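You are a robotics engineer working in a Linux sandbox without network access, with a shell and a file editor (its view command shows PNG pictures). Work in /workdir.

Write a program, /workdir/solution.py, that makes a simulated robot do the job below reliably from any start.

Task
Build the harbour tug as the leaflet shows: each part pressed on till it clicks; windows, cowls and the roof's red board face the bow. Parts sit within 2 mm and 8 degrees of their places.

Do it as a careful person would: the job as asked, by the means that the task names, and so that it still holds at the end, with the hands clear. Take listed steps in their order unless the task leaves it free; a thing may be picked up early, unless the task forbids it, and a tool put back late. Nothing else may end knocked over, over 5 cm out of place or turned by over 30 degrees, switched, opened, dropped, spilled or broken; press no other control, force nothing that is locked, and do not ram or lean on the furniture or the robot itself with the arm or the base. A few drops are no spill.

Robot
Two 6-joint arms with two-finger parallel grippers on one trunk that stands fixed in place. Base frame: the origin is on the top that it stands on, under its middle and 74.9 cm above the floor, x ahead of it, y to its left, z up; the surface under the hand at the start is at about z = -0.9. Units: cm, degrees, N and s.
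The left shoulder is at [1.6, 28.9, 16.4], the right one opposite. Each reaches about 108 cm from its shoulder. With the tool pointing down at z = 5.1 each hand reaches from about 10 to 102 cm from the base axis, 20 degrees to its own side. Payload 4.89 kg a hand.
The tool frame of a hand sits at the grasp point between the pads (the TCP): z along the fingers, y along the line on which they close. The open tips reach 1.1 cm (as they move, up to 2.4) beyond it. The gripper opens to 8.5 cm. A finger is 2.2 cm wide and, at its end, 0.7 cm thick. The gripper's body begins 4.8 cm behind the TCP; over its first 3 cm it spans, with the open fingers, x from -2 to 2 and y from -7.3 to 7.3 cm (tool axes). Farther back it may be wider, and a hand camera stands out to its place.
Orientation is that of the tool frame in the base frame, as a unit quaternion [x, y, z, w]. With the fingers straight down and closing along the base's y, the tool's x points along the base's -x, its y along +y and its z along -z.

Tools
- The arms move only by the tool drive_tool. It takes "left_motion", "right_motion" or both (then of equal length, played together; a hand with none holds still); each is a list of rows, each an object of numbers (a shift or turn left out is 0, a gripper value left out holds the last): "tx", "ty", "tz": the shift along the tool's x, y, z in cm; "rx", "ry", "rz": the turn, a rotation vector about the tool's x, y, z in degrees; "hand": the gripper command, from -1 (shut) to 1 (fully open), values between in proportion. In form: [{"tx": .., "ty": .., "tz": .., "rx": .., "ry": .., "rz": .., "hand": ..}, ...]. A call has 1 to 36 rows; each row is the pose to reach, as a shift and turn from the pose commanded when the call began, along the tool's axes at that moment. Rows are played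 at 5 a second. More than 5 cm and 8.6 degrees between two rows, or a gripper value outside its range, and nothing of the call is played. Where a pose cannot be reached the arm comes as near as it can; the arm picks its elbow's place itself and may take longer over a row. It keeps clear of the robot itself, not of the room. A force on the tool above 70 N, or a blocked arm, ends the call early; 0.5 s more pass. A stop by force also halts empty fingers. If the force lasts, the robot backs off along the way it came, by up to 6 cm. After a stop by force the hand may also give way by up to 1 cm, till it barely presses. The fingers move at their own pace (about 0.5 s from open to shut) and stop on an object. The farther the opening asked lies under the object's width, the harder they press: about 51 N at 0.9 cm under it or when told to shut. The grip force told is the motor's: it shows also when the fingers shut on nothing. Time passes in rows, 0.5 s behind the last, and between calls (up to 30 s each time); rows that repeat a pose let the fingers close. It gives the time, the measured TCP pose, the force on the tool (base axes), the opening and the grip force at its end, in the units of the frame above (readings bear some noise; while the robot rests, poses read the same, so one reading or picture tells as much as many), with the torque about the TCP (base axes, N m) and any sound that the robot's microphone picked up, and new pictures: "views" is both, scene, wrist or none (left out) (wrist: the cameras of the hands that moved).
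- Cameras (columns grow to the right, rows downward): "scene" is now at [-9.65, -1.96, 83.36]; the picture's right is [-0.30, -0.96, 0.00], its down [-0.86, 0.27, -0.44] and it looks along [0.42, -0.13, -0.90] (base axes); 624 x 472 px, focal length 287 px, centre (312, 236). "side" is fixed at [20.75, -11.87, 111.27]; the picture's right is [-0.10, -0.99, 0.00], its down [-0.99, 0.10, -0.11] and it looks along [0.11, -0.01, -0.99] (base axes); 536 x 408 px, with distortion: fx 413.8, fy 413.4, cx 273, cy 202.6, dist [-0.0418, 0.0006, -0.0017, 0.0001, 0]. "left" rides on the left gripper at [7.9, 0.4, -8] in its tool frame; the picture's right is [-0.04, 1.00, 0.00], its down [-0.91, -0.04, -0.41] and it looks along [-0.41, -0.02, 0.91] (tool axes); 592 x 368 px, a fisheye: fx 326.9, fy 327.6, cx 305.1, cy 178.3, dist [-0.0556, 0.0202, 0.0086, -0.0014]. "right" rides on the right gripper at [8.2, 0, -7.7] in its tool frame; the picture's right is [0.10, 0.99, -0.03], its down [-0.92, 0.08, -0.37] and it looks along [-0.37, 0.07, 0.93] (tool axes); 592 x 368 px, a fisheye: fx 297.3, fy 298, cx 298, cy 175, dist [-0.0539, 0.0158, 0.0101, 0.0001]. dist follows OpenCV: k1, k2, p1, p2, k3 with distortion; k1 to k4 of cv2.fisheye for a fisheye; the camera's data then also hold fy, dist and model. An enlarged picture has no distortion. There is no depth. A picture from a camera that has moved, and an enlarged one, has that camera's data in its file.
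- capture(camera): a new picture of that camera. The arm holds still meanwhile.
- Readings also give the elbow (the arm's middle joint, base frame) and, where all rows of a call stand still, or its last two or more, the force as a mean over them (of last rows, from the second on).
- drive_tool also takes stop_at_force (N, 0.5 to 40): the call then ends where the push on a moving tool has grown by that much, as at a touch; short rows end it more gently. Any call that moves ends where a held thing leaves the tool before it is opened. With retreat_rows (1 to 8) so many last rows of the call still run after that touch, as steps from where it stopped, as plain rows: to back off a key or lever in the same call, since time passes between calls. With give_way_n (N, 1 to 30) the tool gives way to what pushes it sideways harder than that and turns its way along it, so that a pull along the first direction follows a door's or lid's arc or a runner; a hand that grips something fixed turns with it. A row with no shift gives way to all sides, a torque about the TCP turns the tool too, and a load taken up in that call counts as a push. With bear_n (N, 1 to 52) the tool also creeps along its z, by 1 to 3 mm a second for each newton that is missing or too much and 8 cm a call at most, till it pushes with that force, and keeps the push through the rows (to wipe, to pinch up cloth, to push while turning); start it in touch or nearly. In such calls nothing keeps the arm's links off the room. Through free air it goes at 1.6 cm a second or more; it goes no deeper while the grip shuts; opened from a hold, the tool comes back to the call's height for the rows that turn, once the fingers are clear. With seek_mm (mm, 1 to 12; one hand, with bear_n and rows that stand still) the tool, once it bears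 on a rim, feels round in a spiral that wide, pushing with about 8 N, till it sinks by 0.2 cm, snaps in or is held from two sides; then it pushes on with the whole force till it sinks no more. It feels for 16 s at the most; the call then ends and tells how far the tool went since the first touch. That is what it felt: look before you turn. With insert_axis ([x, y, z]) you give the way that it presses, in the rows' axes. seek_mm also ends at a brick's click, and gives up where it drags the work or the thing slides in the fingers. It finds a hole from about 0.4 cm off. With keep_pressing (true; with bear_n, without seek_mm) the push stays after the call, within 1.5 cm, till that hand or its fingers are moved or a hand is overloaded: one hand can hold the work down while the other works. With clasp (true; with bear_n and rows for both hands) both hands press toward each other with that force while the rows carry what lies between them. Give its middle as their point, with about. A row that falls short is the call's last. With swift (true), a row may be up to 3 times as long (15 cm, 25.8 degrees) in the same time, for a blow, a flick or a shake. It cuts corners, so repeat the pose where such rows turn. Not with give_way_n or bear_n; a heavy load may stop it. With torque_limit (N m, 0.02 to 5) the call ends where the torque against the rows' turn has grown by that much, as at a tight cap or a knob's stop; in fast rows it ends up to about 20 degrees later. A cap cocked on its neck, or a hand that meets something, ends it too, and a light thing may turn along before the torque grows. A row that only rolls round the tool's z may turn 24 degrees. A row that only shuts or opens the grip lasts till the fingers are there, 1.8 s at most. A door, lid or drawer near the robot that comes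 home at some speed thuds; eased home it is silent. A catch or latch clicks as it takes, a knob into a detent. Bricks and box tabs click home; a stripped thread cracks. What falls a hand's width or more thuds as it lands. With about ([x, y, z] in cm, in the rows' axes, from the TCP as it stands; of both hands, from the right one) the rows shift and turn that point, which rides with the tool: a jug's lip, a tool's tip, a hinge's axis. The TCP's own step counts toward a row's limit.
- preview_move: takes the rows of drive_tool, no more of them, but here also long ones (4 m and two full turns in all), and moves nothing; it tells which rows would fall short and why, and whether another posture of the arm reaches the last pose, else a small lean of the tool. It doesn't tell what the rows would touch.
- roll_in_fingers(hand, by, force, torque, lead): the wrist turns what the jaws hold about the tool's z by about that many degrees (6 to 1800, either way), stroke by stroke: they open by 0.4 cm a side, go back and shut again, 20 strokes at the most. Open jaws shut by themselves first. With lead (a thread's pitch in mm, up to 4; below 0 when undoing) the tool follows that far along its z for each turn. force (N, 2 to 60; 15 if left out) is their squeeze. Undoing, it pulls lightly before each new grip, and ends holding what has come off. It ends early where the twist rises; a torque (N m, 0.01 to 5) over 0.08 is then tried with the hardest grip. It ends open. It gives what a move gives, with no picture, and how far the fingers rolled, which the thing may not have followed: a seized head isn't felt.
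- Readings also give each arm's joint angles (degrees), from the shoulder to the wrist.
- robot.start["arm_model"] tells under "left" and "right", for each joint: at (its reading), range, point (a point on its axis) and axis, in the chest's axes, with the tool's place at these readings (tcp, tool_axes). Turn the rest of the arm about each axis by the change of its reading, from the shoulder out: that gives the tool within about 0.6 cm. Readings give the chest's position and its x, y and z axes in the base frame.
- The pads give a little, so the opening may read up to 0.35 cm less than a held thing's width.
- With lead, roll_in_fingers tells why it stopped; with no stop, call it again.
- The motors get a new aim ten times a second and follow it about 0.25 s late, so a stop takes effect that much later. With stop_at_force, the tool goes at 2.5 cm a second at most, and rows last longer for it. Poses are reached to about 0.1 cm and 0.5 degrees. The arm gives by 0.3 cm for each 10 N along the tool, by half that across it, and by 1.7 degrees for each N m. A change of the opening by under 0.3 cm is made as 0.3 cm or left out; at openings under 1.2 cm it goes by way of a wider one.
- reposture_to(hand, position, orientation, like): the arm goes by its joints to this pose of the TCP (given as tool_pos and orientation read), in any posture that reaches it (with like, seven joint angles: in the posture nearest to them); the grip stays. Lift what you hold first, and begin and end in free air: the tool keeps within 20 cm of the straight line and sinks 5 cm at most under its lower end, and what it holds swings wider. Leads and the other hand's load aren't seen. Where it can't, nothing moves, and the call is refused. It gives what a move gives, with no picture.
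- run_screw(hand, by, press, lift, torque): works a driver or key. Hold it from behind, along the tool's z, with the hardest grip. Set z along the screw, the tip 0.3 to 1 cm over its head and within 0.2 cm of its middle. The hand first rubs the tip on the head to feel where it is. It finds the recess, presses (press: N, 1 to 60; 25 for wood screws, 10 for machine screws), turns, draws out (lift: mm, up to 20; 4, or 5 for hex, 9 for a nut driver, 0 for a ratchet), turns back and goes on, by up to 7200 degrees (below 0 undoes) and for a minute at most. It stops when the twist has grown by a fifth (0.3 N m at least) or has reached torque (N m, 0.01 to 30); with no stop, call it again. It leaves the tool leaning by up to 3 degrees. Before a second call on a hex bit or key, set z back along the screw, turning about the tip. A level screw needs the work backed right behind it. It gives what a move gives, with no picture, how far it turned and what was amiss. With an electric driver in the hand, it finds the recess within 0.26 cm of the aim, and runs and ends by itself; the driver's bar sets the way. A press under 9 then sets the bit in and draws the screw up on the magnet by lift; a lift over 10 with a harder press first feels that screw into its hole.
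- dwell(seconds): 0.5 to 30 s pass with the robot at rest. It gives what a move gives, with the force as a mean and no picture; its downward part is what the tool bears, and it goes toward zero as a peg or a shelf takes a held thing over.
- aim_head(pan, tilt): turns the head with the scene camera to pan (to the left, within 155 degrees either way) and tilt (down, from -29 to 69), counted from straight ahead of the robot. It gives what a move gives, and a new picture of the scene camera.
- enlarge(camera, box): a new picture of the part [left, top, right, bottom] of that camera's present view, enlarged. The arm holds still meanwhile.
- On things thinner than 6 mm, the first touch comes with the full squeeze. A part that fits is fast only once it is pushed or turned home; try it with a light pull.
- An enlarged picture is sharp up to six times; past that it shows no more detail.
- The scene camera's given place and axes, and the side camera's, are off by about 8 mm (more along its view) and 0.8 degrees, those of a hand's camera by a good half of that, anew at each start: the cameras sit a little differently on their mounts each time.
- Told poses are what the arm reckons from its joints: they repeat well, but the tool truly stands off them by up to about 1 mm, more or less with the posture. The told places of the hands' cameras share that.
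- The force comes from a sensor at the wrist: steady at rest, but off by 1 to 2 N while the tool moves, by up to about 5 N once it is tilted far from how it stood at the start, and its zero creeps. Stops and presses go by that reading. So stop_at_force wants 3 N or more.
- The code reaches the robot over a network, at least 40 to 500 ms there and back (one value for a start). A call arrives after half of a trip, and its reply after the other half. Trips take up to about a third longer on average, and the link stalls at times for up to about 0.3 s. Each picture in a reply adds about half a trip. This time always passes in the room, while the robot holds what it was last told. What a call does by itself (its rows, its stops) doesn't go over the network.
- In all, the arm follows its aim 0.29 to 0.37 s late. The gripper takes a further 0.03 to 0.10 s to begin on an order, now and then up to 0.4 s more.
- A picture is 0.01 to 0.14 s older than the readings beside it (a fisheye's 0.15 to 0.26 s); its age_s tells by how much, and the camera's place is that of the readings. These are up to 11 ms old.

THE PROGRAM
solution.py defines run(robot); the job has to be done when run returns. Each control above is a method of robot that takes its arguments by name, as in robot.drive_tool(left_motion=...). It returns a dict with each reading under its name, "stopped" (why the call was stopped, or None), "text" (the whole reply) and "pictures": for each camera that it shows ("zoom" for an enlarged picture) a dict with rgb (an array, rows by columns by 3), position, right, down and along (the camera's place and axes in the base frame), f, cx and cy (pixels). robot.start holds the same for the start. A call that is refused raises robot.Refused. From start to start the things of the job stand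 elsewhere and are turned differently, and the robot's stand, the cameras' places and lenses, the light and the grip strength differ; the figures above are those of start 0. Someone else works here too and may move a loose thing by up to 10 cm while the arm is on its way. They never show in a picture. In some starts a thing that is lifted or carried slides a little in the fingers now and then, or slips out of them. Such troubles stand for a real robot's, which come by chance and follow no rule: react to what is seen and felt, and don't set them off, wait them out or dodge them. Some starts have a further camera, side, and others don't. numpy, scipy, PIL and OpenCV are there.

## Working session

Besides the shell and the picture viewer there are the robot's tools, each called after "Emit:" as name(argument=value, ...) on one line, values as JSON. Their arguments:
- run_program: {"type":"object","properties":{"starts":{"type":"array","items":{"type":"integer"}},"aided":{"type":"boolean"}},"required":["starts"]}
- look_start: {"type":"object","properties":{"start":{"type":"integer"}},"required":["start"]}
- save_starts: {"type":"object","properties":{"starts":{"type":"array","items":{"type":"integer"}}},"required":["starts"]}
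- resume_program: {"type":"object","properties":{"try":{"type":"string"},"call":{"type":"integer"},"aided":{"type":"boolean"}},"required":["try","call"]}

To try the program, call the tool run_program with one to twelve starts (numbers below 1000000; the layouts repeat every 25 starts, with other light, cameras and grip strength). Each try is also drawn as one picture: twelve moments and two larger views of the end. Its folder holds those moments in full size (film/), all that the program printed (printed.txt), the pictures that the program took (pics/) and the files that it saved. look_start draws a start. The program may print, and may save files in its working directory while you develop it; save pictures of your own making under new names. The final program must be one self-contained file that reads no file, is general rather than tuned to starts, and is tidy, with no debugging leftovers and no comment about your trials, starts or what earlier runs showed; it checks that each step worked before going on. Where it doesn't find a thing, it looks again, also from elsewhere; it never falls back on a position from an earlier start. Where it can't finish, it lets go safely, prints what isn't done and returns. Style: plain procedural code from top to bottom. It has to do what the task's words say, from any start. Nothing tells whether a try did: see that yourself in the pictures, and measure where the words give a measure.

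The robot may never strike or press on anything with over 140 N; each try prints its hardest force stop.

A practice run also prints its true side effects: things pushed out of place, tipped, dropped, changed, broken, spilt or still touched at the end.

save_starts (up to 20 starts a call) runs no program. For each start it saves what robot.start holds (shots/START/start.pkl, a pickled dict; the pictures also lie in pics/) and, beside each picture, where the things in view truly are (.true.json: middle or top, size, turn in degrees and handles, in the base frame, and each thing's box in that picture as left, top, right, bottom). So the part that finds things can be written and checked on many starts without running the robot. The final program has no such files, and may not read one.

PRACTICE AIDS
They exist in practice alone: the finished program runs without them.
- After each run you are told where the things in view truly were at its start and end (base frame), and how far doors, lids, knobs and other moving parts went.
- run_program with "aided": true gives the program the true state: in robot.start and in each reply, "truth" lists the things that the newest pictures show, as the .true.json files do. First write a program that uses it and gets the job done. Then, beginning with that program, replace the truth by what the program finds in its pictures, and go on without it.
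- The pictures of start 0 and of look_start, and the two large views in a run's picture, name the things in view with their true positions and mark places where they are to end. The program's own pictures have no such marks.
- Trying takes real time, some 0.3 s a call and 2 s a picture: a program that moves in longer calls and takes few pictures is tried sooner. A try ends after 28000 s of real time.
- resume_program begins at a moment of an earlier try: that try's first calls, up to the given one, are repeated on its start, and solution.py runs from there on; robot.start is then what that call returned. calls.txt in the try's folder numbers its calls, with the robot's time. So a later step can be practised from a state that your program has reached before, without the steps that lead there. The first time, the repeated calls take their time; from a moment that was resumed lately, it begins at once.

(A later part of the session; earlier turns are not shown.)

Emit:
run_program(starts=[138,141,142,143,144,145,147,148,149,153,154,155])

```text
start 138: the program ran to its end; ended at 1875 s after 800 calls; force stops 0; side effects: none; picture: runs/039_start138/film.png
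truly, at the start (base frame, cm): deckhouse middle [44.7, -8.3, 2.2], turned 91.0 degrees; towing winch middle [41.9, 20.2, 2.1], turned 169.0 degrees; engine hatch middle [38.0, -20.1, 1.5], turned -12.0 degrees; lifeboat middle [25.2, 18.7, 1.7], turned -172.0 degrees; anchor windlass middle [15.9, -31.8, 0.9], turned 174.0 degrees; wheelhouse middle [43.3, -44.7, 2.2], turned -145.0 degrees; wheelhouse roof middle [35.6, -43.3, 1.4], turned 160.0 degrees; signal mast middle [27.0, 41.8, 0.2], turned 161.0 degrees; roof beacon middle [24.3, -42.7, 1.3], turned -47.0 degrees; smokestack middle [55.6, 18.0, 1.2], turned -35.0 degrees; smokestack crown middle [32.1, 31.6, 1.2], turned 33.0 degrees; bollard middle [24.7, -32.9, 1.3], turned 75.0 degrees; bollard middle [23.7, 25.2, 1.3], turned 15.0 degrees; bollard middle [15.0, -23.1, 0.4], turned 118.0 degrees; life raft middle [48.1, 10.0, 1.3], turned 124.0 degrees; life raft middle [39.2, -26.2, 1.3], turned 144.0 degrees
truly, at the end (base frame, cm): deckhouse middle [28.4, -8.2, 6.2], turned -96.0 degrees; towing winch middle [29.4, 1.5, 6.1], turned 84.0 degrees; engine hatch middle [29.9, 5.8, 5.5], turned 84.0 degrees; lifeboat middle [29.9, 5.8, 7.0], turned -96.0 degrees; anchor windlass middle [27.4, -18.1, 5.8], turned 84.0 degrees; wheelhouse middle [28.0, -12.6, 8.9], turned -96.0 degrees; wheelhouse roof middle [28.0, -12.6, 10.8], turned -96.0 degrees; signal mast middle [28.1, -11.2, 15.0], turned -95.0 degrees; roof beacon middle [27.8, -14.0, 12.1], turned -27.0 degrees; smokestack middle [28.5, -7.1, 9.5], turned -103.0 degrees; smokestack crown middle [28.5, -7.1, 11.7], turned 36.0 degrees; bollard middle [27.0, -21.5, 5.7], turned -4.0 degrees; bollard middle [32.1, 9.4, 5.7], turned 133.0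 degrees; bollard middle [28.5, 9.8, 5.7], turned 176.0 degrees; life raft middle [24.6, -3.5, 5.7], turned 84.0 degrees; life raft middle [33.1, -4.4, 5.7], turned 84.0 degrees
Trying again: the life raft slipped out of the fingers.
Trying again: the life raft slipped out of the fingers.
The tug is built.

start 141: the program ran to its end; ended at 1395 s after 708 calls; force stops 0; side effects: none; picture: runs/039_start141/film.png
truly, at the start (base frame, cm): deckhouse middle [45.6, -2.7, 1.9], turned -74.0 degrees; towing winch middle [49.8, 22.5, 1.8], turned 65.0 degrees; engine hatch middle [48.8, -14.7, 1.2], turned 163.0 degrees; lifeboat middle [30.8, 22.7, 1.4], turned -47.0 degrees; anchor windlass middle [39.9, -47.5, 0.3], turned -169.0 degrees; wheelhouse middle [29.6, -42.5, 1.9], turned -150.0 degrees; wheelhouse roof middle [47.6, -48.1, 0.3], turned -178.0 degrees; signal mast middle [35.6, 32.9, 0.8], turned 68.0 degrees; roof beacon middle [20.1, -31.1, 0.2], turned 166.0 degrees; smokestack middle [45.4, 29.8, 1.7], turned -114.0 degrees; smokestack crown middle [48.4, 33.5, 0.9], turned -63.0 degrees; bollard middle [42.5, -24.0, 1.0], turned -136.0 degrees; bollard middle [22.1, 42.5, 0.2], turned 32.0 degrees; bollard middle [28.1, -34.3, 1.0], turned 155.0 degrees; life raft middle [31.7, 36.8, 1.0], turned 88.0 degrees; life raft middle [48.9, -22.3, 1.0], turned -58.0 degrees
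truly, at the end (base frame, cm): deckhouse middle [31.9, -4.8, 5.8], turned -86.0 degrees; towing winch middle [31.3, 4.7, 5.7], turned -86.0 degrees; engine hatch middle [31.0, 8.9, 5.1], turned -86.0 degrees; lifeboat middle [31.0, 8.9, 6.5], turned -86.0 degrees; anchor windlass middle [32.5, -14.5, 5.4], turned -86.0 degrees; wheelhouse middle [32.2, -9.1, 8.5], turned -86.0 degrees; wheelhouse roof middle [32.2, -9.1, 10.3], turned -86.0 degrees; signal mast middle [32.1, -7.7, 14.4], turned -86.0 degrees; roof beacon middle [32.2, -10.5, 11.6], turned -25.0 degrees; smokestack middle [31.8, -3.7, 9.0], turned -101.0 degrees; smokestack crown middle [31.8, -3.7, 11.2], turned 39.0 degrees; bollard middle [29.0, 12.5, 5.3], turned 144.0 degrees; bollard middle [32.6, 12.8, 5.3], turned 129.0 degrees; bollard middle [32.7, -17.9, 5.3], turned -6.0 degrees; life raft middle [27.4, -0.9, 5.3], turned -87.0 degrees; life raft middle [35.8, -0.4, 5.3], turned 94.0 degrees
The tug is built.

start 142: the program ran to its end; ended at 1617 s after 699 calls; force stops 0; side effects: none; picture: runs/039_start142/film.png
truly, at the start (base frame, cm): deckhouse middle [46.4, 0.7, 1.5], turned 106.0 degrees; towing winch middle [53.1, 35.5, 1.0], turned 63.0 degrees; engine hatch middle [43.1, -15.7, 0.8], turned -20.0 degrees; lifeboat middle [23.4, 38.9, 1.0], turned -43.0 degrees; anchor windlass middle [45.3, -37.3, 0.7], turned 39.0 degrees; wheelhouse middle [37.0, -31.7, 1.5], turned 26.0 degrees; wheelhouse roof middle [39.3, -44.2, 0.7], turned 155.0 degrees; signal mast middle [45.1, 17.9, 0.3], turned 144.0 degrees; roof beacon middle [52.9, -35.0, 0.1], turned -1.0 degrees; smokestack middle [17.4, 35.9, 0.4], turned -87.0 degrees; smokestack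 crown middle [42.2, 46.3, -0.4], turned -128.0 degrees; bollard middle [48.3, 26.4, 0.6], turned 36.0 degrees; bollard middle [31.4, 32.4, 0.6], turned -19.0 degrees; bollard middle [32.3, -34.2, 0.6], turned -155.0 degrees; life raft middle [25.6, 26.6, 0.6], turned 56.0 degrees; life raft middle [43.2, -29.1, 0.6], turned 62.0 degrees
truly, at the end (base frame, cm): deckhouse middle [31.2, -4.4, 5.5], turned -90.0 degrees; towing winch middle [31.1, 5.5, 5.4], turned -90.0 degrees; engine hatch middle [31.1, 9.8, 4.8], turned 91.0 degrees; lifeboat middle [31.1, 9.8, 6.2], turned -89.0 degrees; anchor windlass middle [31.2, -14.3, 5.1], turned -90.0 degrees; wheelhouse middle [31.2, -8.7, 8.2], turned -90.0 degrees; wheelhouse roof middle [31.2, -8.7, 10.1], turned -90.0 degrees; signal mast middle [31.2, -7.3, 14.3], turned -89.0 degrees; roof beacon middle [31.2, -10.2, 11.4], turned -172.0 degrees; smokestack middle [31.2, -3.2, 8.8], turned -82.0 degrees; smokestack crown middle [31.2, -3.2, 11.0], turned -60.0 degrees; bollard middle [29.2, 13.6, 5.0], turned -8.0 degrees; bollard middle [32.8, 13.6, 5.0], turned 156.0 degrees; bollard middle [31.3, -17.7, 5.0], turned -7.0 degrees; life raft middle [35.4, 0.0, 5.0], turned 90.0 degrees; life raft middle [26.8, -0.1, 5.0], turned -89.0 degrees
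The tug is built.

start 143: the program ran to its end; ended at 1453 s after 685 calls; force stops 0; side effects: none; picture: runs/039_start143/film.png
truly, at the start (base frame, cm): deckhouse middle [46.0, 5.8, 2.1], turned 88.0 degrees; towing winch middle [40.1, 36.4, 2.0], turned -51.0 degrees; engine hatch middle [44.3, -9.3, 1.4], turned -74.0 degrees; lifeboat middle [39.0, 43.0, 1.6], turned 111.0 degrees; anchor windlass middle [17.5, -17.0, 0.4], turned -107.0 degrees; wheelhouse middle [6.3, -16.7, 1.2], turned -74.0 degrees; wheelhouse roof middle [45.2, -36.1, 1.3], turned 142.0 degrees; signal mast middle [45.9, 52.9, 0.4], turned 107.0 degrees; roof beacon middle [39.0, -32.8, 1.1], turned 82.0 degrees; smokestack middle [37.0, 52.0, 1.1], turned 169.0 degrees; smokestack crown middle [57.4, 29.4, 0.2], turned 163.0 degrees; bollard middle [35.1, 37.6, 1.1], turned 143.0 degrees; bollard middle [22.6, -37.0, 1.1], turned 117.0 degrees; bollard middle [26.7, -34.9, 1.1], turned -23.0 degrees; life raft middle [22.2, 19.5, 0.3], turned 74.0 degrees; life raft middle [29.6, -39.9, 0.3], turned 85.0 degrees
truly, at the end (base frame, cm): deckhouse middle [32.0, 4.3, 6.3], turned -92.0 degrees; towing winch middle [32.3, 14.5, 6.1], turned -92.0 degrees; engine hatch middle [32.5, 19.0, 5.5], turned -92.0 degrees; lifeboat middle [32.5, 19.0, 7.0], turned 88.0 degrees; anchor windlass middle [31.6, -6.1, 5.8], turned -92.0 degrees; wheelhouse middle [6.3, -16.7, 1.2], turned -74.0 degrees; wheelhouse roof middle [45.2, -36.1, 1.3], turned 142.0 degrees; signal mast middle [45.9, 52.9, 0.4], turned 107.0 degrees; roof beacon middle [39.0, -32.8, 1.1], turned 82.0 degrees; smokestack middle [37.0, 52.0, 1.1], turned 169.0 degrees; smokestack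 crown middle [57.4, 29.4, 0.2], turned 163.0 degrees; bollard middle [34.6, 22.9, 5.7], turned -73.0 degrees; bollard middle [30.8, 23.0, 5.7], turned 167.0 degrees; bollard middle [31.4, -9.7, 5.7], turned -121.0 degrees; life raft middle [36.6, 8.6, 5.8], turned 88.0 degrees; life raft middle [27.7, 8.9, 5.8], turned -92.0 degrees
Trying again: the cowl does not sit well between the fingers.
Trying again: the cowl does not sit well between the fingers.
Not finished: row 3 steps farther than a row can; nothing moved. Not fitted: green light, wheelhouse, smokestack, roof, crown, mast, beacon.

start 144: the program ran to its end; ended at 1935 s after 804 calls; force stops 0; side effects: none; picture: runs/039_start144/film.png
truly, at the start (base frame, cm): deckhouse middle [43.5, -0.4, 2.5], turned 92.0 degrees; towing winch middle [30.9, 38.3, 2.4], turned -144.0 degrees; engine hatch middle [41.9, -12.9, 1.8], turned 3.0 degrees; lifeboat middle [3.4, 26.2, 1.1], turned -73.0 degrees; anchor windlass middle [37.2, -48.1, 0.9], turned 113.0 degrees; wheelhouse middle [22.3, -34.5, 2.5], turned -47.0 degrees; wheelhouse roof middle [35.6, -34.7, 1.7], turned -23.0 degrees; signal mast middle [28.3, 32.8, 1.3], turned 89.0 degrees; roof beacon middle [49.0, -44.2, 0.7], turned 140.0 degrees; smokestack middle [45.5, 11.8, 2.3], turned 59.0 degrees; smokestack crown middle [19.3, 46.5, 0.6], turned -164.0 degrees; bollard middle [44.4, 20.0, 1.6], turned 160.0 degrees; bollard middle [48.8, 36.4, 0.7], turned -2.0 degrees; bollard middle [18.4, -26.1, 0.7], turned -50.0 degrees; life raft middle [37.7, 44.6, 0.7], turned 158.0 degrees; life raft middle [26.2, -45.8, 0.7], turned -21.0 degrees
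truly, at the end (base frame, cm): deckhouse middle [29.2, -3.0, 6.7], turned -88.0 degrees; towing winch middle [28.8, 7.3, 6.6], turned 93.0 degrees; engine hatch middle [28.6, 11.8, 6.0], turned 92.0 degrees; lifeboat middle [28.6, 11.8, 7.5], turned 92.0 degrees; anchor windlass middle [29.7, -13.3, 6.3], turned 92.0 degrees; wheelhouse middle [29.4, -7.5, 9.5], turned -87.0 degrees; wheelhouse roof middle [29.4, -7.5, 11.5], turned -87.0 degrees; signal mast middle [29.3, -6.0, 15.9], turned -88.0 degrees; roof beacon middle [29.5, -9.0, 12.9], turned -59.0 degrees; smokestack middle [29.2, -1.8, 10.1], turned 35.0 degrees; smokestack crown middle [29.2, -1.8, 12.5], turned -171.0 degrees; bollard middle [29.8, -16.9, 6.2], turned -9.0 degrees; bollard middle [30.3, 15.9, 6.2], turned 155.0 degrees; bollard middle [26.6, 15.7, 6.2], turned -28.0 degrees; life raft middle [33.5, 1.7, 6.2], turned 93.0 degrees; life raft middle [24.6, 1.3, 6.2], turned -88.0 degrees
The tug is built.

start 145: the program ran to its end; ended at 38 s after 16 calls; force stops 0; side effects: none; picture: runs/039_start145/film.png
truly, at the start (base frame, cm): deckhouse middle [43.4, 5.7, 2.2], turned -87.0 degrees; towing winch middle [44.0, 19.0, 2.1], turned -36.0 degrees; engine hatch middle [44.6, -5.4, 1.5], turned 90.0 degrees; lifeboat middle [53.0, 33.5, 0.8], turned -61.0 degrees; anchor windlass middle [18.3, -19.3, 0.6], turned 173.0 degrees; wheelhouse middle [41.0, -26.9, 2.2], turned -101.0 degrees; wheelhouse roof middle [20.3, -43.3, 0.5], turned -17.0 degrees; signal mast middle [25.8, 45.6, 1.1], turned -56.0 degrees; roof beacon middle [18.7, -4.0, 0.4], turned -171.0 degrees; smokestack middle [42.7, 28.9, 2.1], turned 152.0 degrees; smokestack crown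 middle [45.4, 55.6, 0.4], turned 55.0 degrees; bollard middle [46.3, 39.0, 1.3], turned -157.0 degrees; bollard middle [33.1, 53.6, 0.4], turned -61.0 degrees; bollard middle [37.8, -33.1, 1.3], turned 144.0 degrees; life raft middle [20.9, 32.2, 1.3], turned -48.0 degrees; life raft middle [32.6, -23.8, 1.3], turned 114.0 degrees
truly, at the end (base frame, cm): deckhouse middle [43.4, 5.7, 2.2], turned -87.0 degrees; towing winch middle [44.0, 19.0, 2.1], turned -36.0 degrees; engine hatch middle [44.6, -5.4, 1.5], turned 90.0 degrees; lifeboat middle [53.0, 33.5, 0.8], turned -61.0 degrees; anchor windlass middle [18.3, -19.3, 0.6], turned 173.0 degrees; wheelhouse middle [41.0, -26.9, 2.2], turned -101.0 degrees; wheelhouse roof middle [20.3, -43.3, 0.5], turned -17.0 degrees; signal mast middle [25.8, 45.6, 1.1], turned -56.0 degrees; roof beacon middle [18.7, -4.0, 0.4], turned -171.0 degrees; smokestack middle [42.7, 28.9, 2.1], turned 152.0 degrees; smokestack crown middle [45.4, 55.6, 0.4], turned 55.0 degrees; bollard middle [46.3, 39.0, 1.3], turned -157.0 degrees; bollard middle [33.1, 53.6, 0.4], turned -61.0 degrees; bollard middle [37.8, -33.1, 1.3], turned 144.0 degrees; life raft middle [20.9, 32.2, 1.3], turned -48.0 degrees; life raft middle [32.6, -23.8, 1.3], turned 114.0 degrees
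Not finished: the arm was stopped on its way. Not fitted: all parts.

start 147: the program ran to its end; ended at 2047 s after 886 calls; force stops 0; side effects: none; picture: runs/039_start147/film.png
truly, at the start (base frame, cm): deckhouse middle [43.2, -12.7, 2.1], turned 84.0 degrees; towing winch middle [51.9, 28.4, 1.6], turned 76.0 degrees; engine hatch middle [42.1, -24.4, 1.4], turned -63.0 degrees; lifeboat middle [45.1, 2.1, 1.6], turned 25.0 degrees; anchor windlass middle [19.9, -43.3, 0.5], turned 2.0 degrees; wheelhouse middle [52.1, -40.7, 1.7], turned 116.0 degrees; wheelhouse roof middle [20.4, -50.1, 1.0], turned -74.0 degrees; signal mast middle [35.0, 28.6, 0.9], turned -9.0 degrees; roof beacon middle [48.2, -32.1, 1.1], turned 154.0 degrees; smokestack middle [26.6, 28.4, 1.9], turned 129.0 degrees; smokestack crown middle [48.2, 36.7, 0.2], turned -105.0 degrees; bollard middle [17.7, 20.8, 0.3], turned 167.0 degrees; bollard middle [34.3, 12.2, 1.2], turned 157.0 degrees; bollard middle [29.4, -57.0, 0.3], turned 140.0 degrees; life raft middle [31.6, 17.2, 1.2], turned -129.0 degrees; life raft middle [23.8, -38.0, 1.2], turned -78.0 degrees
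truly, at the end (base frame, cm): deckhouse middle [30.1, -12.8, 6.0], turned -90.0 degrees; towing winch middle [30.1, -3.2, 5.8], turned 90.0 degrees; engine hatch middle [30.1, 1.0, 5.3], turned -90.0 degrees; lifeboat middle [30.1, 1.0, 6.7], turned 90.0 degrees; anchor windlass middle [30.1, -22.5, 5.6], turned 90.0 degrees; wheelhouse middle [30.1, -17.1, 8.6], turned -90.0 degrees; wheelhouse roof middle [30.1, -17.1, 10.4], turned -90.0 degrees; signal mast middle [30.1, -15.7, 14.5], turned 90.0 degrees; roof beacon middle [30.1, -18.5, 11.8], turned -24.0 degrees; smokestack middle [30.1, -11.7, 9.2], turned 100.0 degrees; smokestack crown middle [30.1, -11.7, 11.4], turned -14.0 degrees; bollard middle [28.3, 4.7, 5.5], turned -82.0 degrees; bollard middle [31.8, 4.7, 5.5], turned 164.0 degrees; bollard middle [30.2, -25.9, 5.5], turned -6.0 degrees; life raft middle [34.3, -8.6, 5.5], turned 90.0 degrees; life raft middle [25.9, -8.6, 5.5], turned -90.0 degrees
Trying again: the bollard slipped out of the fingers.
Trying again: the winch slipped out of the fingers.
Trying again: there is no way to grasp the cowl.
Trying again: the fingers did not close on the cowl.
The tug is built.

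start 148: the program ran to its end; ended at 1694 s after 741 calls; force stops 0; side effects: none; picture: runs/039_start148/film.png
truly, at the start (base frame, cm): deckhouse middle [44.8, 3.8, 1.7], turned 88.0 degrees; towing winch middle [35.7, 46.5, 1.6], turned -8.0 degrees; engine hatch middle [44.3, -10.7, 1.0], turned -35.0 degrees; lifeboat middle [40.8, 29.4, 1.2], turned -70.0 degrees; anchor windlass middle [25.8, -38.3, 0.1], turned -127.0 degrees; wheelhouse middle [24.9, -27.1, 1.7], turned -148.0 degrees; wheelhouse roof middle [35.9, -27.1, 0.9], turned 5.0 degrees; signal mast middle [39.6, 37.3, 0.5], turned 79.0 degrees; roof beacon middle [41.2, -20.7, 0.7], turned -153.0 degrees; smokestack middle [45.5, 37.3, 1.5], turned -96.0 degrees; smokestack crown middle [22.9, 45.9, 0.4], turned 17.0 degrees; bollard middle [53.6, 49.3, -0.1], turned -118.0 degrees; bollard middle [48.3, 19.6, 0.8], turned -102.0 degrees; bollard middle [30.0, -39.5, -0.1], turned 170.0 degrees; life raft middle [43.7, 17.6, 0.8], turned -19.0 degrees; life raft middle [38.6, -41.8, -0.1], turned -169.0 degrees
truly, at the end (base frame, cm): deckhouse middle [28.6, 3.8, 5.9], turned -95.0 degrees; towing winch middle [29.5, 14.0, 5.8], turned 85.0 degrees; engine hatch middle [29.9, 18.4, 5.2], turned 85.0 degrees; lifeboat middle [29.9, 18.4, 6.7], turned -95.0 degrees; anchor windlass middle [27.7, -6.4, 5.5], turned 85.0 degrees; wheelhouse middle [24.9, -27.1, 1.7], turned -148.0 degrees; wheelhouse roof middle [35.9, -27.1, 0.9], turned 5.0 degrees; signal mast middle [39.6, 37.3, 0.5], turned 79.0 degrees; roof beacon middle [41.2, -20.7, 0.7], turned -153.0 degrees; smokestack middle [45.6, 37.3, 1.5], turned -96.0 degrees; smokestack crown middle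 [22.8, 45.9, 0.4], turned 16.0 degrees; bollard middle [28.4, 22.5, 5.4], turned 171.0 degrees; bollard middle [32.1, 22.2, 5.4], turned -38.0 degrees; bollard middle [27.3, -10.0, 5.4], turned -35.0 degrees; life raft middle [33.4, 7.8, 5.4], turned 85.0 degrees; life raft middle [24.6, 8.7, 5.4], turned -95.0 degrees
Not finished: the red light is not to be found. Not fitted: red light, green light, wheelhouse, smokestack, roof, crown, mast, beacon.

start 149: the program ran to its end; ended at 1889 s after 793 calls; force stops 0; side effects: none; picture: runs/039_start149/film.png
truly, at the start (base frame, cm): deckhouse middle [45.7, -2.6, 1.6], turned 88.0 degrees; towing winch middle [49.4, 32.3, 1.4], turned -21.0 degrees; engine hatch middle [43.4, -17.3, 0.8], turned 44.0 degrees; lifeboat middle [28.6, 38.8, 1.0], turned 140.0 degrees; anchor windlass middle [45.5, -23.8, 0.8], turned -178.0 degrees; wheelhouse middle [45.0, -54.9, 0.7], turned 134.0 degrees; wheelhouse roof middle [22.4, -50.0, 0.4], turned 92.0 degrees; signal mast middle [20.9, 32.6, 0.2], turned 135.0 degrees; roof beacon middle [22.9, -36.9, 0.6], turned -153.0 degrees; smokestack middle [25.3, 18.7, 1.4], turned -36.0 degrees; smokestack crown middle [29.7, 21.8, 0.5], turned -75.0 degrees; bollard middle [50.5, 24.3, 0.6], turned -106.0 degrees; bollard middle [42.9, 33.4, 0.6], turned -10.0 degrees; bollard middle [19.8, -15.1, -0.2], turned -39.0 degrees; life raft middle [48.7, 14.3, 0.6], turned 56.0 degrees; life raft middle [34.9, -44.7, 0.6], turned -165.0 degrees
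truly, at the end (base frame, cm): deckhouse middle [30.3, -6.5, 5.7], turned -90.0 degrees; towing winch middle [30.2, 3.7, 5.6], turned -89.0 degrees; engine hatch middle [30.2, 8.1, 5.0], turned -90.0 degrees; lifeboat middle [30.2, 8.1, 6.5], turned 90.0 degrees; anchor windlass middle [30.4, -16.8, 5.3], turned 91.0 degrees; wheelhouse middle [30.3, -11.1, 8.5], turned -90.0 degrees; wheelhouse roof middle [30.3, -11.1, 10.4], turned -90.0 degrees; signal mast middle [30.3, -9.6, 14.8], turned -90.0 degrees; roof beacon middle [30.3, -12.5, 11.8], turned -74.0 degrees; smokestack middle [30.3, -5.3, 9.1], turned -10.0 degrees; smokestack crown middle [30.3, -5.3, 11.4], turned 78.0 degrees; bollard middle [28.3, 12.0, 5.2], turned -153.0 degrees; bollard middle [30.4, -20.3, 5.2], turned 2.0 degrees; bollard middle [32.0, 12.1, 5.2], turned 122.0 degrees; life raft middle [34.7, -2.0, 5.2], turned 90.0 degrees; life raft middle [25.8, -2.1, 5.2], turned -90.0 degrees
The tug is built.

start 153: the program ran to its end; ended at 1730 s after 826 calls; force stops 0; side effects: none; picture: runs/039_start153/film.png
truly, at the start (base frame, cm): deckhouse middle [43.0, -2.4, 2.2], turned 77.0 degrees; towing winch middle [48.7, 27.6, 2.0], turned 51.0 degrees; engine hatch middle [41.2, -14.3, 1.4], turned 91.0 degrees; lifeboat middle [54.2, 42.7, 0.8], turned 149.0 degrees; anchor windlass middle [47.8, -39.2, 0.6], turned -6.0 degrees; wheelhouse middle [34.5, -47.6, 1.9], turned 100.0 degrees; wheelhouse roof middle [21.5, -29.5, 1.3], turned -127.0 degrees; signal mast middle [39.3, 20.8, 1.0], turned -152.0 degrees; roof beacon middle [42.9, -48.2, 0.4], turned -179.0 degrees; smokestack middle [36.5, 43.6, 1.2], turned -150.0 degrees; smokestack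 crown middle [35.0, 37.5, 1.2], turned -95.0 degrees; bollard middle [47.7, 16.5, 1.2], turned 44.0 degrees; bollard middle [30.1, 35.4, 1.2], turned -89.0 degrees; bollard middle [27.7, -40.6, 1.2], turned -24.0 degrees; life raft middle [25.5, 40.5, 1.2], turned -124.0 degrees; life raft middle [14.5, -24.8, 0.4], turned -127.0 degrees
truly, at the end (base frame, cm): deckhouse middle [28.1, -4.4, 6.3], turned -95.0 degrees; towing winch middle [28.9, 5.7, 6.2], turned 85.0 degrees; engine hatch middle [29.2, 10.1, 5.6], turned -95.0 degrees; lifeboat middle [29.2, 10.1, 7.1], turned -95.0 degrees; anchor windlass middle [27.3, -14.6, 5.9], turned 86.0 degrees; wheelhouse middle [27.7, -9.0, 9.1], turned -95.0 degrees; wheelhouse roof middle [27.7, -9.0, 11.0], turned -95.0 degrees; signal mast middle [27.8, -7.5, 15.4], turned 85.0 degrees; roof beacon middle [27.6, -10.4, 12.4], turned -53.0 degrees; smokestack middle [28.2, -3.3, 9.7], turned -18.0 degrees; smokestack crown middle [28.2, -3.3, 12.0], turned 142.0 degrees; bollard middle [27.7, 14.2, 5.8], turned 172.0 degrees; bollard middle [27.0, -18.2, 5.8], turned 109.0 degrees; bollard middle [31.4, 13.9, 5.8], turned 168.0 degrees; life raft middle [24.0, 0.3, 5.8], turned -95.0 degrees; life raft middle [32.9, -0.4, 5.8], turned 86.0 degrees
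Trying again: the bollard slipped out of the fingers.
Trying again: the bollard slipped out of the fingers.
Trying again: the roof slipped out of the fingers.
The tug is built.

start 154: the program ran to its end; ended at 1950 s after 855 calls; force stops 0; side effects: none; picture: runs/039_start154/film.png
truly, at the start (base frame, cm): deckhouse middle [40.7, 10.2, 1.8], turned 77.0 degrees; towing winch middle [39.4, -5.9, 1.6], turned 165.0 degrees; engine hatch middle [37.0, 29.4, 1.0], turned -139.0 degrees; lifeboat middle [18.9, 47.1, 1.2], turned 58.0 degrees; anchor windlass middle [28.5, -26.0, 1.0], turned 54.0 degrees; wheelhouse middle [45.9, -18.5, 1.8], turned 87.0 degrees; wheelhouse roof middle [3.5, -14.9, 0.1], turned -152.0 degrees; signal mast middle [26.9, 45.1, 0.6], turned 31.0 degrees; roof beacon middle [21.3, -30.9, 0.8], turned -56.0 degrees; smokestack middle [16.6, 53.5, 0.7], turned 159.0 degrees; smokestack crown middle [19.2, 41.4, 0.7], turned -179.0 degrees; bollard middle [25.8, 33.5, 0.8], turned -175.0 degrees; bollard middle [48.7, 44.7, -0.1], turned -1.0 degrees; bollard middle [16.0, -29.3, -0.1], turned 0.0 degrees; life raft middle [16.2, 25.9, -0.1], turned -115.0 degrees; life raft middle [16.9, 5.1, -0.1], turned 127.0 degrees
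truly, at the end (base frame, cm): deckhouse middle [27.3, 5.7, 5.9], turned -88.0 degrees; towing winch middle [27.0, 15.7, 5.7], turned -88.0 degrees; engine hatch middle [26.9, 20.1, 5.1], turned -88.0 degrees; lifeboat middle [26.9, 20.1, 6.6], turned 92.0 degrees; anchor windlass middle [27.7, -4.5, 5.4], turned -88.0 degrees; wheelhouse middle [27.5, 1.2, 8.6], turned -88.0 degrees; wheelhouse roof middle [27.5, 1.2, 10.5], turned -88.0 degrees; signal mast middle [27.4, 2.6, 14.8], turned -88.0 degrees; roof beacon middle [27.5, -0.3, 11.9], turned -23.0 degrees; smokestack middle [27.3, 6.8, 9.2], turned -71.0 degrees; smokestack crown middle [27.3, 6.8, 11.5], turned -1.0 degrees; bollard middle [27.8, -8.0, 5.3], turned 6.0 degrees; bollard middle [28.6, 24.1, 5.3], turned 125.0 degrees; bollard middle [24.9, 24.0, 5.3], turned -84.0 degrees; life raft middle [22.8, 9.9, 5.4], turned -88.0 degrees; life raft middle [31.6, 10.2, 5.4], turned 92.0 degrees
The tug is built.

start 155: the program ran to its end; ended at 1799 s after 847 calls; force stops 0; side effects: none; picture: runs/039_start155/film.png
truly, at the start (base frame, cm): deckhouse middle [41.0, 6.4, 2.3], turned 78.0 degrees; towing winch middle [38.2, -8.5, 2.2], turned -74.0 degrees; engine hatch middle [28.9, 29.3, 1.6], turned 15.0 degrees; lifeboat middle [21.5, 44.8, 1.8], turned -59.0 degrees; anchor windlass middle [14.4, -30.8, 0.7], turned 80.0 degrees; wheelhouse middle [32.1, -41.5, 1.4], turned 176.0 degrees; wheelhouse roof middle [19.0, -24.6, 1.5], turned 45.0 degrees; signal mast middle [46.1, 40.9, 1.1], turned -32.0 degrees; roof beacon middle [41.0, -39.9, 0.5], turned 0.0 degrees; smokestack middle [35.7, 49.1, 1.2], turned 44.0 degrees; smokestack crown middle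 [36.3, 36.1, 1.3], turned -65.0 degrees; bollard middle [21.8, 38.1, 1.4], turned 136.0 degrees; bollard middle [38.2, 50.1, 0.5], turned 35.0 degrees; bollard middle [23.6, -43.2, 0.5], turned 164.0 degrees; life raft middle [19.7, 39.7, 1.4], turned -27.0 degrees; life raft middle [34.4, -20.3, 1.4], turned -124.0 degrees
truly, at the end (base frame, cm): deckhouse middle [26.8, 3.2, 6.3], turned -91.0 degrees; towing winch middle [27.0, 12.9, 6.1], turned 89.0 degrees; engine hatch middle [27.1, 17.2, 5.6], turned 89.0 degrees; lifeboat middle [27.1, 17.2, 7.0], turned -91.0 degrees; anchor windlass middle [26.6, -6.7, 5.9], turned 88.0 degrees; wheelhouse middle [26.7, -1.2, 8.9], turned -91.0 degrees; wheelhouse roof middle [26.7, -1.2, 10.8], turned -91.0 degrees; signal mast middle [26.8, 0.2, 15.0], turned -91.0 degrees; roof beacon middle [26.7, -2.6, 12.1], turned -39.0 degrees; smokestack middle [26.8, 4.3, 9.5], turned 153.0 degrees; smokestack crown middle [26.8, 4.3, 11.7], turned 6.0 degrees; bollard middle [29.0, 20.9, 5.8], turned 120.0 degrees; bollard middle [25.4, 21.0, 5.8], turned 85.0 degrees; bollard middle [26.6, -10.1, 5.8], turned -7.0 degrees; life raft middle [22.6, 7.5, 5.8], turned -91.0 degrees; life raft middle [31.2, 7.4, 5.8], turned 89.0 degrees
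Trying again: the bollard slipped out of the fingers.
Trying again: the bollard slipped out of the fingers.
Trying again: the cowl slipped out of the fingers.
The tug is built.
```

```bash
cd /workdir && ls runs/039_start145 runs/039_start145/pics; cat runs/039_start145/calls.txt | cut -c1-400; echo; tail -12 runs/039_start143/calls.txt | cut -c1-600; cat src/h_move.py
```

```text
runs/039_start145:
calls.txt
film
film.png
pics
printed.txt
solution.py

runs/039_start145/pics:
000_left.json
000_left.png
000_right.json
000_right.png
000_scene.json
000_scene.png
000_side.json
000_side.png
008_zoom.json
008_zoom.png
013_zoom.json
013_zoom.png
016_zoom.json
016_zoom.png
1 2.2 s drive_tool
2 4.0 s drive_tool
3 6.0 s drive_tool
4 9.1 s drive_tool
5 12.1 s drive_tool
6 12.2 s enlarge
7 16.9 s drive_tool
8 18.9 s drive_tool
9 21.8 s drive_tool
10 21.9 s enlarge
11 26.0 s drive_tool
12 26.1 s enlarge
13 26.9 s preview_move
14 31.1 s drive_tool
15 36.0 s drive_tool
16 37.5 s drive_tool

673 1421.0 s drive_tool
674 1422.3 s drive_tool
675 1424.8 s drive_tool
676 1431.3 s drive_tool
677 1431.4 s enlarge
678 1436.9 s drive_tool
679 1438.0 s drive_tool
680 1442.9 s drive_tool
681 1444.0 s drive_tool
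682 1445.1 s drive_tool
683 1446.6 s drive_tool
684 1453.1 s drive_tool
# ---------------------------------------------------------------- moving

class Trouble(Exception):
    """A step did not go as planned."""


class NoWay(Trouble):
    """The arm cannot get there, and has not moved."""


class Fast(Trouble):
    """A part does not come off its peg with a light pull."""


class GiveUp(Exception):
    """The job cannot be finished."""


def tool(hand):
    return pose(Rotation.from_quat(world.reading[hand + '_orientation']).as_matrix(), world.reading[hand + '_tool_pos'])


def joints(hand):
    return np.delete(world.reading[hand + '_joint angles'], 2)


def opening(hand):
    return float(np.clip(world.reading[hand + '_width'], 0, FULL_OPENING))


def force(hand):
    return np.array(world.reading[hand + '_force'])


def load_boxes(hand, width=None):
    """The hand, on its way to an opening, with what it holds."""
    boxes = hand_boxes(*sorted((opening(hand), opening(hand) if width is None else width)))
    if world.held and world.held.hand == hand:
        boxes = np.concatenate([boxes, world.held.pose @ part_boxes(world.held.kind)])
    return boxes


def rows_for(start, path):
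    """Rows of drive_tool for tool poses, with turns that run on smoothly past half a circle."""
    steps = inv(start) @ path
    turns = rotation_vector(steps)
    for last, vector in zip(turns, turns[1:]):
        vector -= 360 * unit(vector) * (norm(vector - last) > 180)
    return [dict(zip(('tx', 'ty', 'tz', 'rx', 'ry', 'rz'), row)) for row in np.c_[steps[:, :3, 3], turns].tolist()]


def drive(hand, path, width=None, **options):
    """Plays tool poses, one a row, and tells whether all of them were played."""
    start, path = tool(hand), np.array(path)
    while len(path):
        turns = np.maximum.accumulate(norm(rotation_vector(inv(start) @ path), axis=1))
        rows = rows_for(start, path[turns < 150][:36])
        if width is not None:
            rows[0]['hand'] = float(np.clip(2 * width / FULL_OPENING - 1, -1, 1))
        world.reading = world.robot.drive_tool(**{hand + '_motion': rows}, **options)
        heard = ' '.join(line for line in world.reading['text'].splitlines() if line.startswith('heard'))
        world.clicks += heard.count('snap') + heard.count('click')
        world.pops += heard.count('pop')
        if world.held and opening(world.held.hand) < EMPTY:
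            world.dropped, world.held = world.held, None
            raise Trouble(f'the {world.dropped.kind} slipped out of the fingers')
        if world.reading['stopped']:
            return False
        start, path = path[len(rows) - 1], path[len(rows):]
    return True


def line(A, B, step):
    """Poses along the straight way from A to B."""
    vector, way = rotation_vector(inv(A) @ B), B[:3, 3] - A[:3, 3]
    share = np.linspace(0, 1, int(max(norm(way) / step, norm(vector) / 6)) + 2)[1:]
    return shift(share[:, None] * way) @ A @ turn(unit(vector), share * norm(vector))


def slide(hand, goal, step=1., **options):
    """Moves straight to a pose and lets the arm settle there."""
    return drive(hand, [*line(tool(hand), goal, step), goal], **options)


def is_at(hand, goal, tolerance):
    return norm(tool(hand)[:3, 3] - goal[:3, 3]) < tolerance and norm(rotation_vector(inv(goal) @ tool(hand))) < 3


def leg(hand, a, b):
    """Joint angles along the way from a to b, with the tool about a cm from one to the next."""
    T = tool_at(hand, np.linspace(a, b, 9))
    length = norm(np.diff(T[:, :3, 3], axis=0), axis=1).sum() + np.abs(b - a).max() / 5
    return np.linspace(a, b, int(length / 1.3) + 3)


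def find_routes(hand, goal, load, fixed):
    """Yields chains of postures between which the arm can go straight in its joints.

    The plain ones come first; then trees are grown from both ends, and back along the way that the arm came, till they
    meet. The farther from the ends, the more room is kept.
    """
    ends = np.array([joints(hand), goal])
    end_gaps = clearance(hand, ends, load, fixed)
    if end_gaps[1] < -.2:
        return
    T = tool_at(hand, ends)

    def is_free(q, room):
        U = tool_at(hand, q)
        away = cdist(U[:, :3, 3], T[:, :3, 3])
        needed = np.minimum((np.minimum(.6 * end_gaps, end_gaps) - .1 + .06 * room * away).min(1), room)
        return (clearance(hand, q, load, fixed) >= needed) & ((norm(joints_for(hand, U) - q, axis=1) < 1) | (away[:, 0] < 2))

    def is_open(route, room):
        q = np.vstack([leg(hand, a, b) for a, b in zip(route, route[1:])])
        return bool(is_free(q[::5], room).all() and is_free(q, room).all())

    lifted = [joints_for(hand, shift(height * Z) @ T) for height in (3, 6, 10, 15)]
    for between in [[]] + [[lifted[i][0], lifted[j][1]] for i, j in sorted(product(range(4), repeat=2), key=sum)]:
        route = [ends[0]] + [q for q in between if np.isfinite(q[0])] + [ends[1]]
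        if is_open(route, 2):
            yield route
            break
    trees = [[[ends[0]]], [[ends[1]]]]
    for q in world.trail[hand][:-9:-1]:
        if is_open([trees[0][-1][-1], q], 1):
            trees[0].append(trees[0][-1] + [q])
    for step, room in enumerate(np.linspace(2, -.5, 500).clip(.6)):
        tree, mates = trees[step % 2], trees[1 - step % 2]
        around = ends[0] + RANDOM.random((5, 6)) * (ends[1] - ends[0]) if step % 4 < 2 else tree[RANDOM.integers(len(tree))][-1]
        aims = around + RANDOM.normal(0, min(9 + step / 8, 25), (5, 6))
        aim = aims[np.abs(tool_at(hand, aims)[:, 2, 3] - min(T[:, 2, 3].max() + 3, 30)).argmin()]
        branch = min(tree, key=lambda branch: norm(branch[-1] - aim))
        q = leg(hand, branch[-1], aim)
        count = is_free(q, room).cumprod().sum()
        if count > 2:
            tree.append(branch + [q[count * 3 // 4]])
            mate = min(mates, key=lambda branch: norm(branch[-1] - tree[-1][-1]))
            if is_open([tree[-1][-1], mate[-1]], room):
                route = (tree[-1] + mate[::-1])[::(-1) ** step]
                for k in range(len(route) - 2, 0, -1):
                    if is_open([route[k - 1], route[k + 1]], room):
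                        del route[k]
                yield route


def choose_route(hand, goal, load, fixed):
    """A route to a posture. Where it passes near the robot's own body, the robot is asked whether it can follow it."""
    for route in islice(find_routes(hand, goal, load, fixed), 4):
        frames = link_frames(hand, np.vstack([leg(hand, a, b) for a, b in zip(route, route[1:])]))
        rows = rows_for(tool(hand), frames[np.linspace(1, len(frames) - 1, 20).astype(int), 4])
        is_roomy = self_gaps(hand, frames, load, 3).min() > 2.5
        if is_roomy or 'short' not in world.robot.preview_move(**{hand + '_motion': rows})['text']:
            return route
    raise NoWay('the arm has no free way')


def travel(hand, goal, width=None):
    """Takes the arm through free air to a posture, slowing down at corners and near things.

    The fingers go to a width on the way or, if it is tight at an end, where there is room for it.
    """
    load, fixed, path = load_boxes(hand, width), obstacles(), []
    here, there = clearance(hand, np.array([joints(hand), goal]), load, fixed)
    if width is not None and min(here, there) < .3:
        if here < max(there, .05):
            travel(hand, goal if there > .05 else world.rest[hand])
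        drive(hand, [tool(hand)], width)
        return travel(hand, goal)
    route = choose_route(hand, goal, load, fixed)
    world.trail[hand] += route[1:]
    for a, b in zip(route, route[1:]):
        q = leg(hand, a, b)
        T = tool_at(hand, q)
        steps = inv(T[:-1]) @ T[1:]
        rows = np.maximum(norm(steps[:, :3, 3], axis=1) / 4.2, norm(rotation_vector(steps), axis=1) / 7.5)
        from_end = np.minimum(rows.cumsum(), rows[::-1].cumsum()[::-1])
        pace = np.minimum(.3 + .5 * from_end, .3 + .3 * clearance(hand, q[1:], load, fixed)).clip(.3, 1)
        rows = np.r_[0, (rows / pace).cumsum()]
        share = np.interp(np.linspace(0, rows[-1], int(rows[-1]) + 2)[1:], rows, np.linspace(0, 1, len(q)))
        path += list(tool_at(hand, a + share[:, None] * (b - a)))
    if not (drive(hand, path + path[-1:], width) and is_at(hand, path[-1], 1)):
        raise Trouble('the arm was stopped on its way')


def use(hand):
    """Sends the other arm to its resting place."""
    other = OTHER[hand]
    if np.abs(joints(other) - world.rest[other]).max() > 2:
        travel(other, world.rest[other])


def draw_back():
    """Brings both hands from wherever they are to just ahead of their own shoulders."""
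    for hand in SIDE:
        slide(hand, shift(min(36 - tool(hand)[0, 3], 0) * X) @ tool(hand), 3)
    for hand in SIDE:
        slide(hand, shift((35, SIDE[hand] * 30, 30)) @ DOWN, 3)
        world.rest[hand] = joints(hand)


def park(hand, shun=None):
    """Moves an arm to rest where it least hinders the other one's work at a point or, if none is given, around the hull."""
    m, other = SIDE[hand], OTHER[hand]
    use(hand)
    places = np.array(list(product(range(18, 46, 3), range(20, 56, 2), [32] if shun is None else (32, 44, 56)))) * (1, m, 1)
    q = joints_for(hand, shift(places) @ DOWN)
    free = clearance(hand, q, hand_boxes(0, FULL_OPENING), obstacles(), 4) > 3
    ground = np.array(list(product((15, 30, 45), (0, m * 15), [5])) if shun is None else [shun])
    work = joints_for(other, shift(np.vstack([ground, ground + 15 * Z])) @ DOWN)
    work = work[np.isfinite(work[:, 0])]
    if free.any() and len(work):
        air = ball_middles(other, link_frames(other, work)).reshape(-1, 3)
        own = np.concatenate([ball_middles(hand, link_frames(hand, q[free]))[:, 4:], places[free, None] + 5 * CORNERS + 5 * Z], 1)
        crowding = [np.log(np.exp(-cdist(points, air) / 5).sum()) for points in own]
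        goal = q[free][(crowding + .02 * places[free, 2]).argmin()]
        travel(hand, goal)
        world.rest[hand] = goal
```

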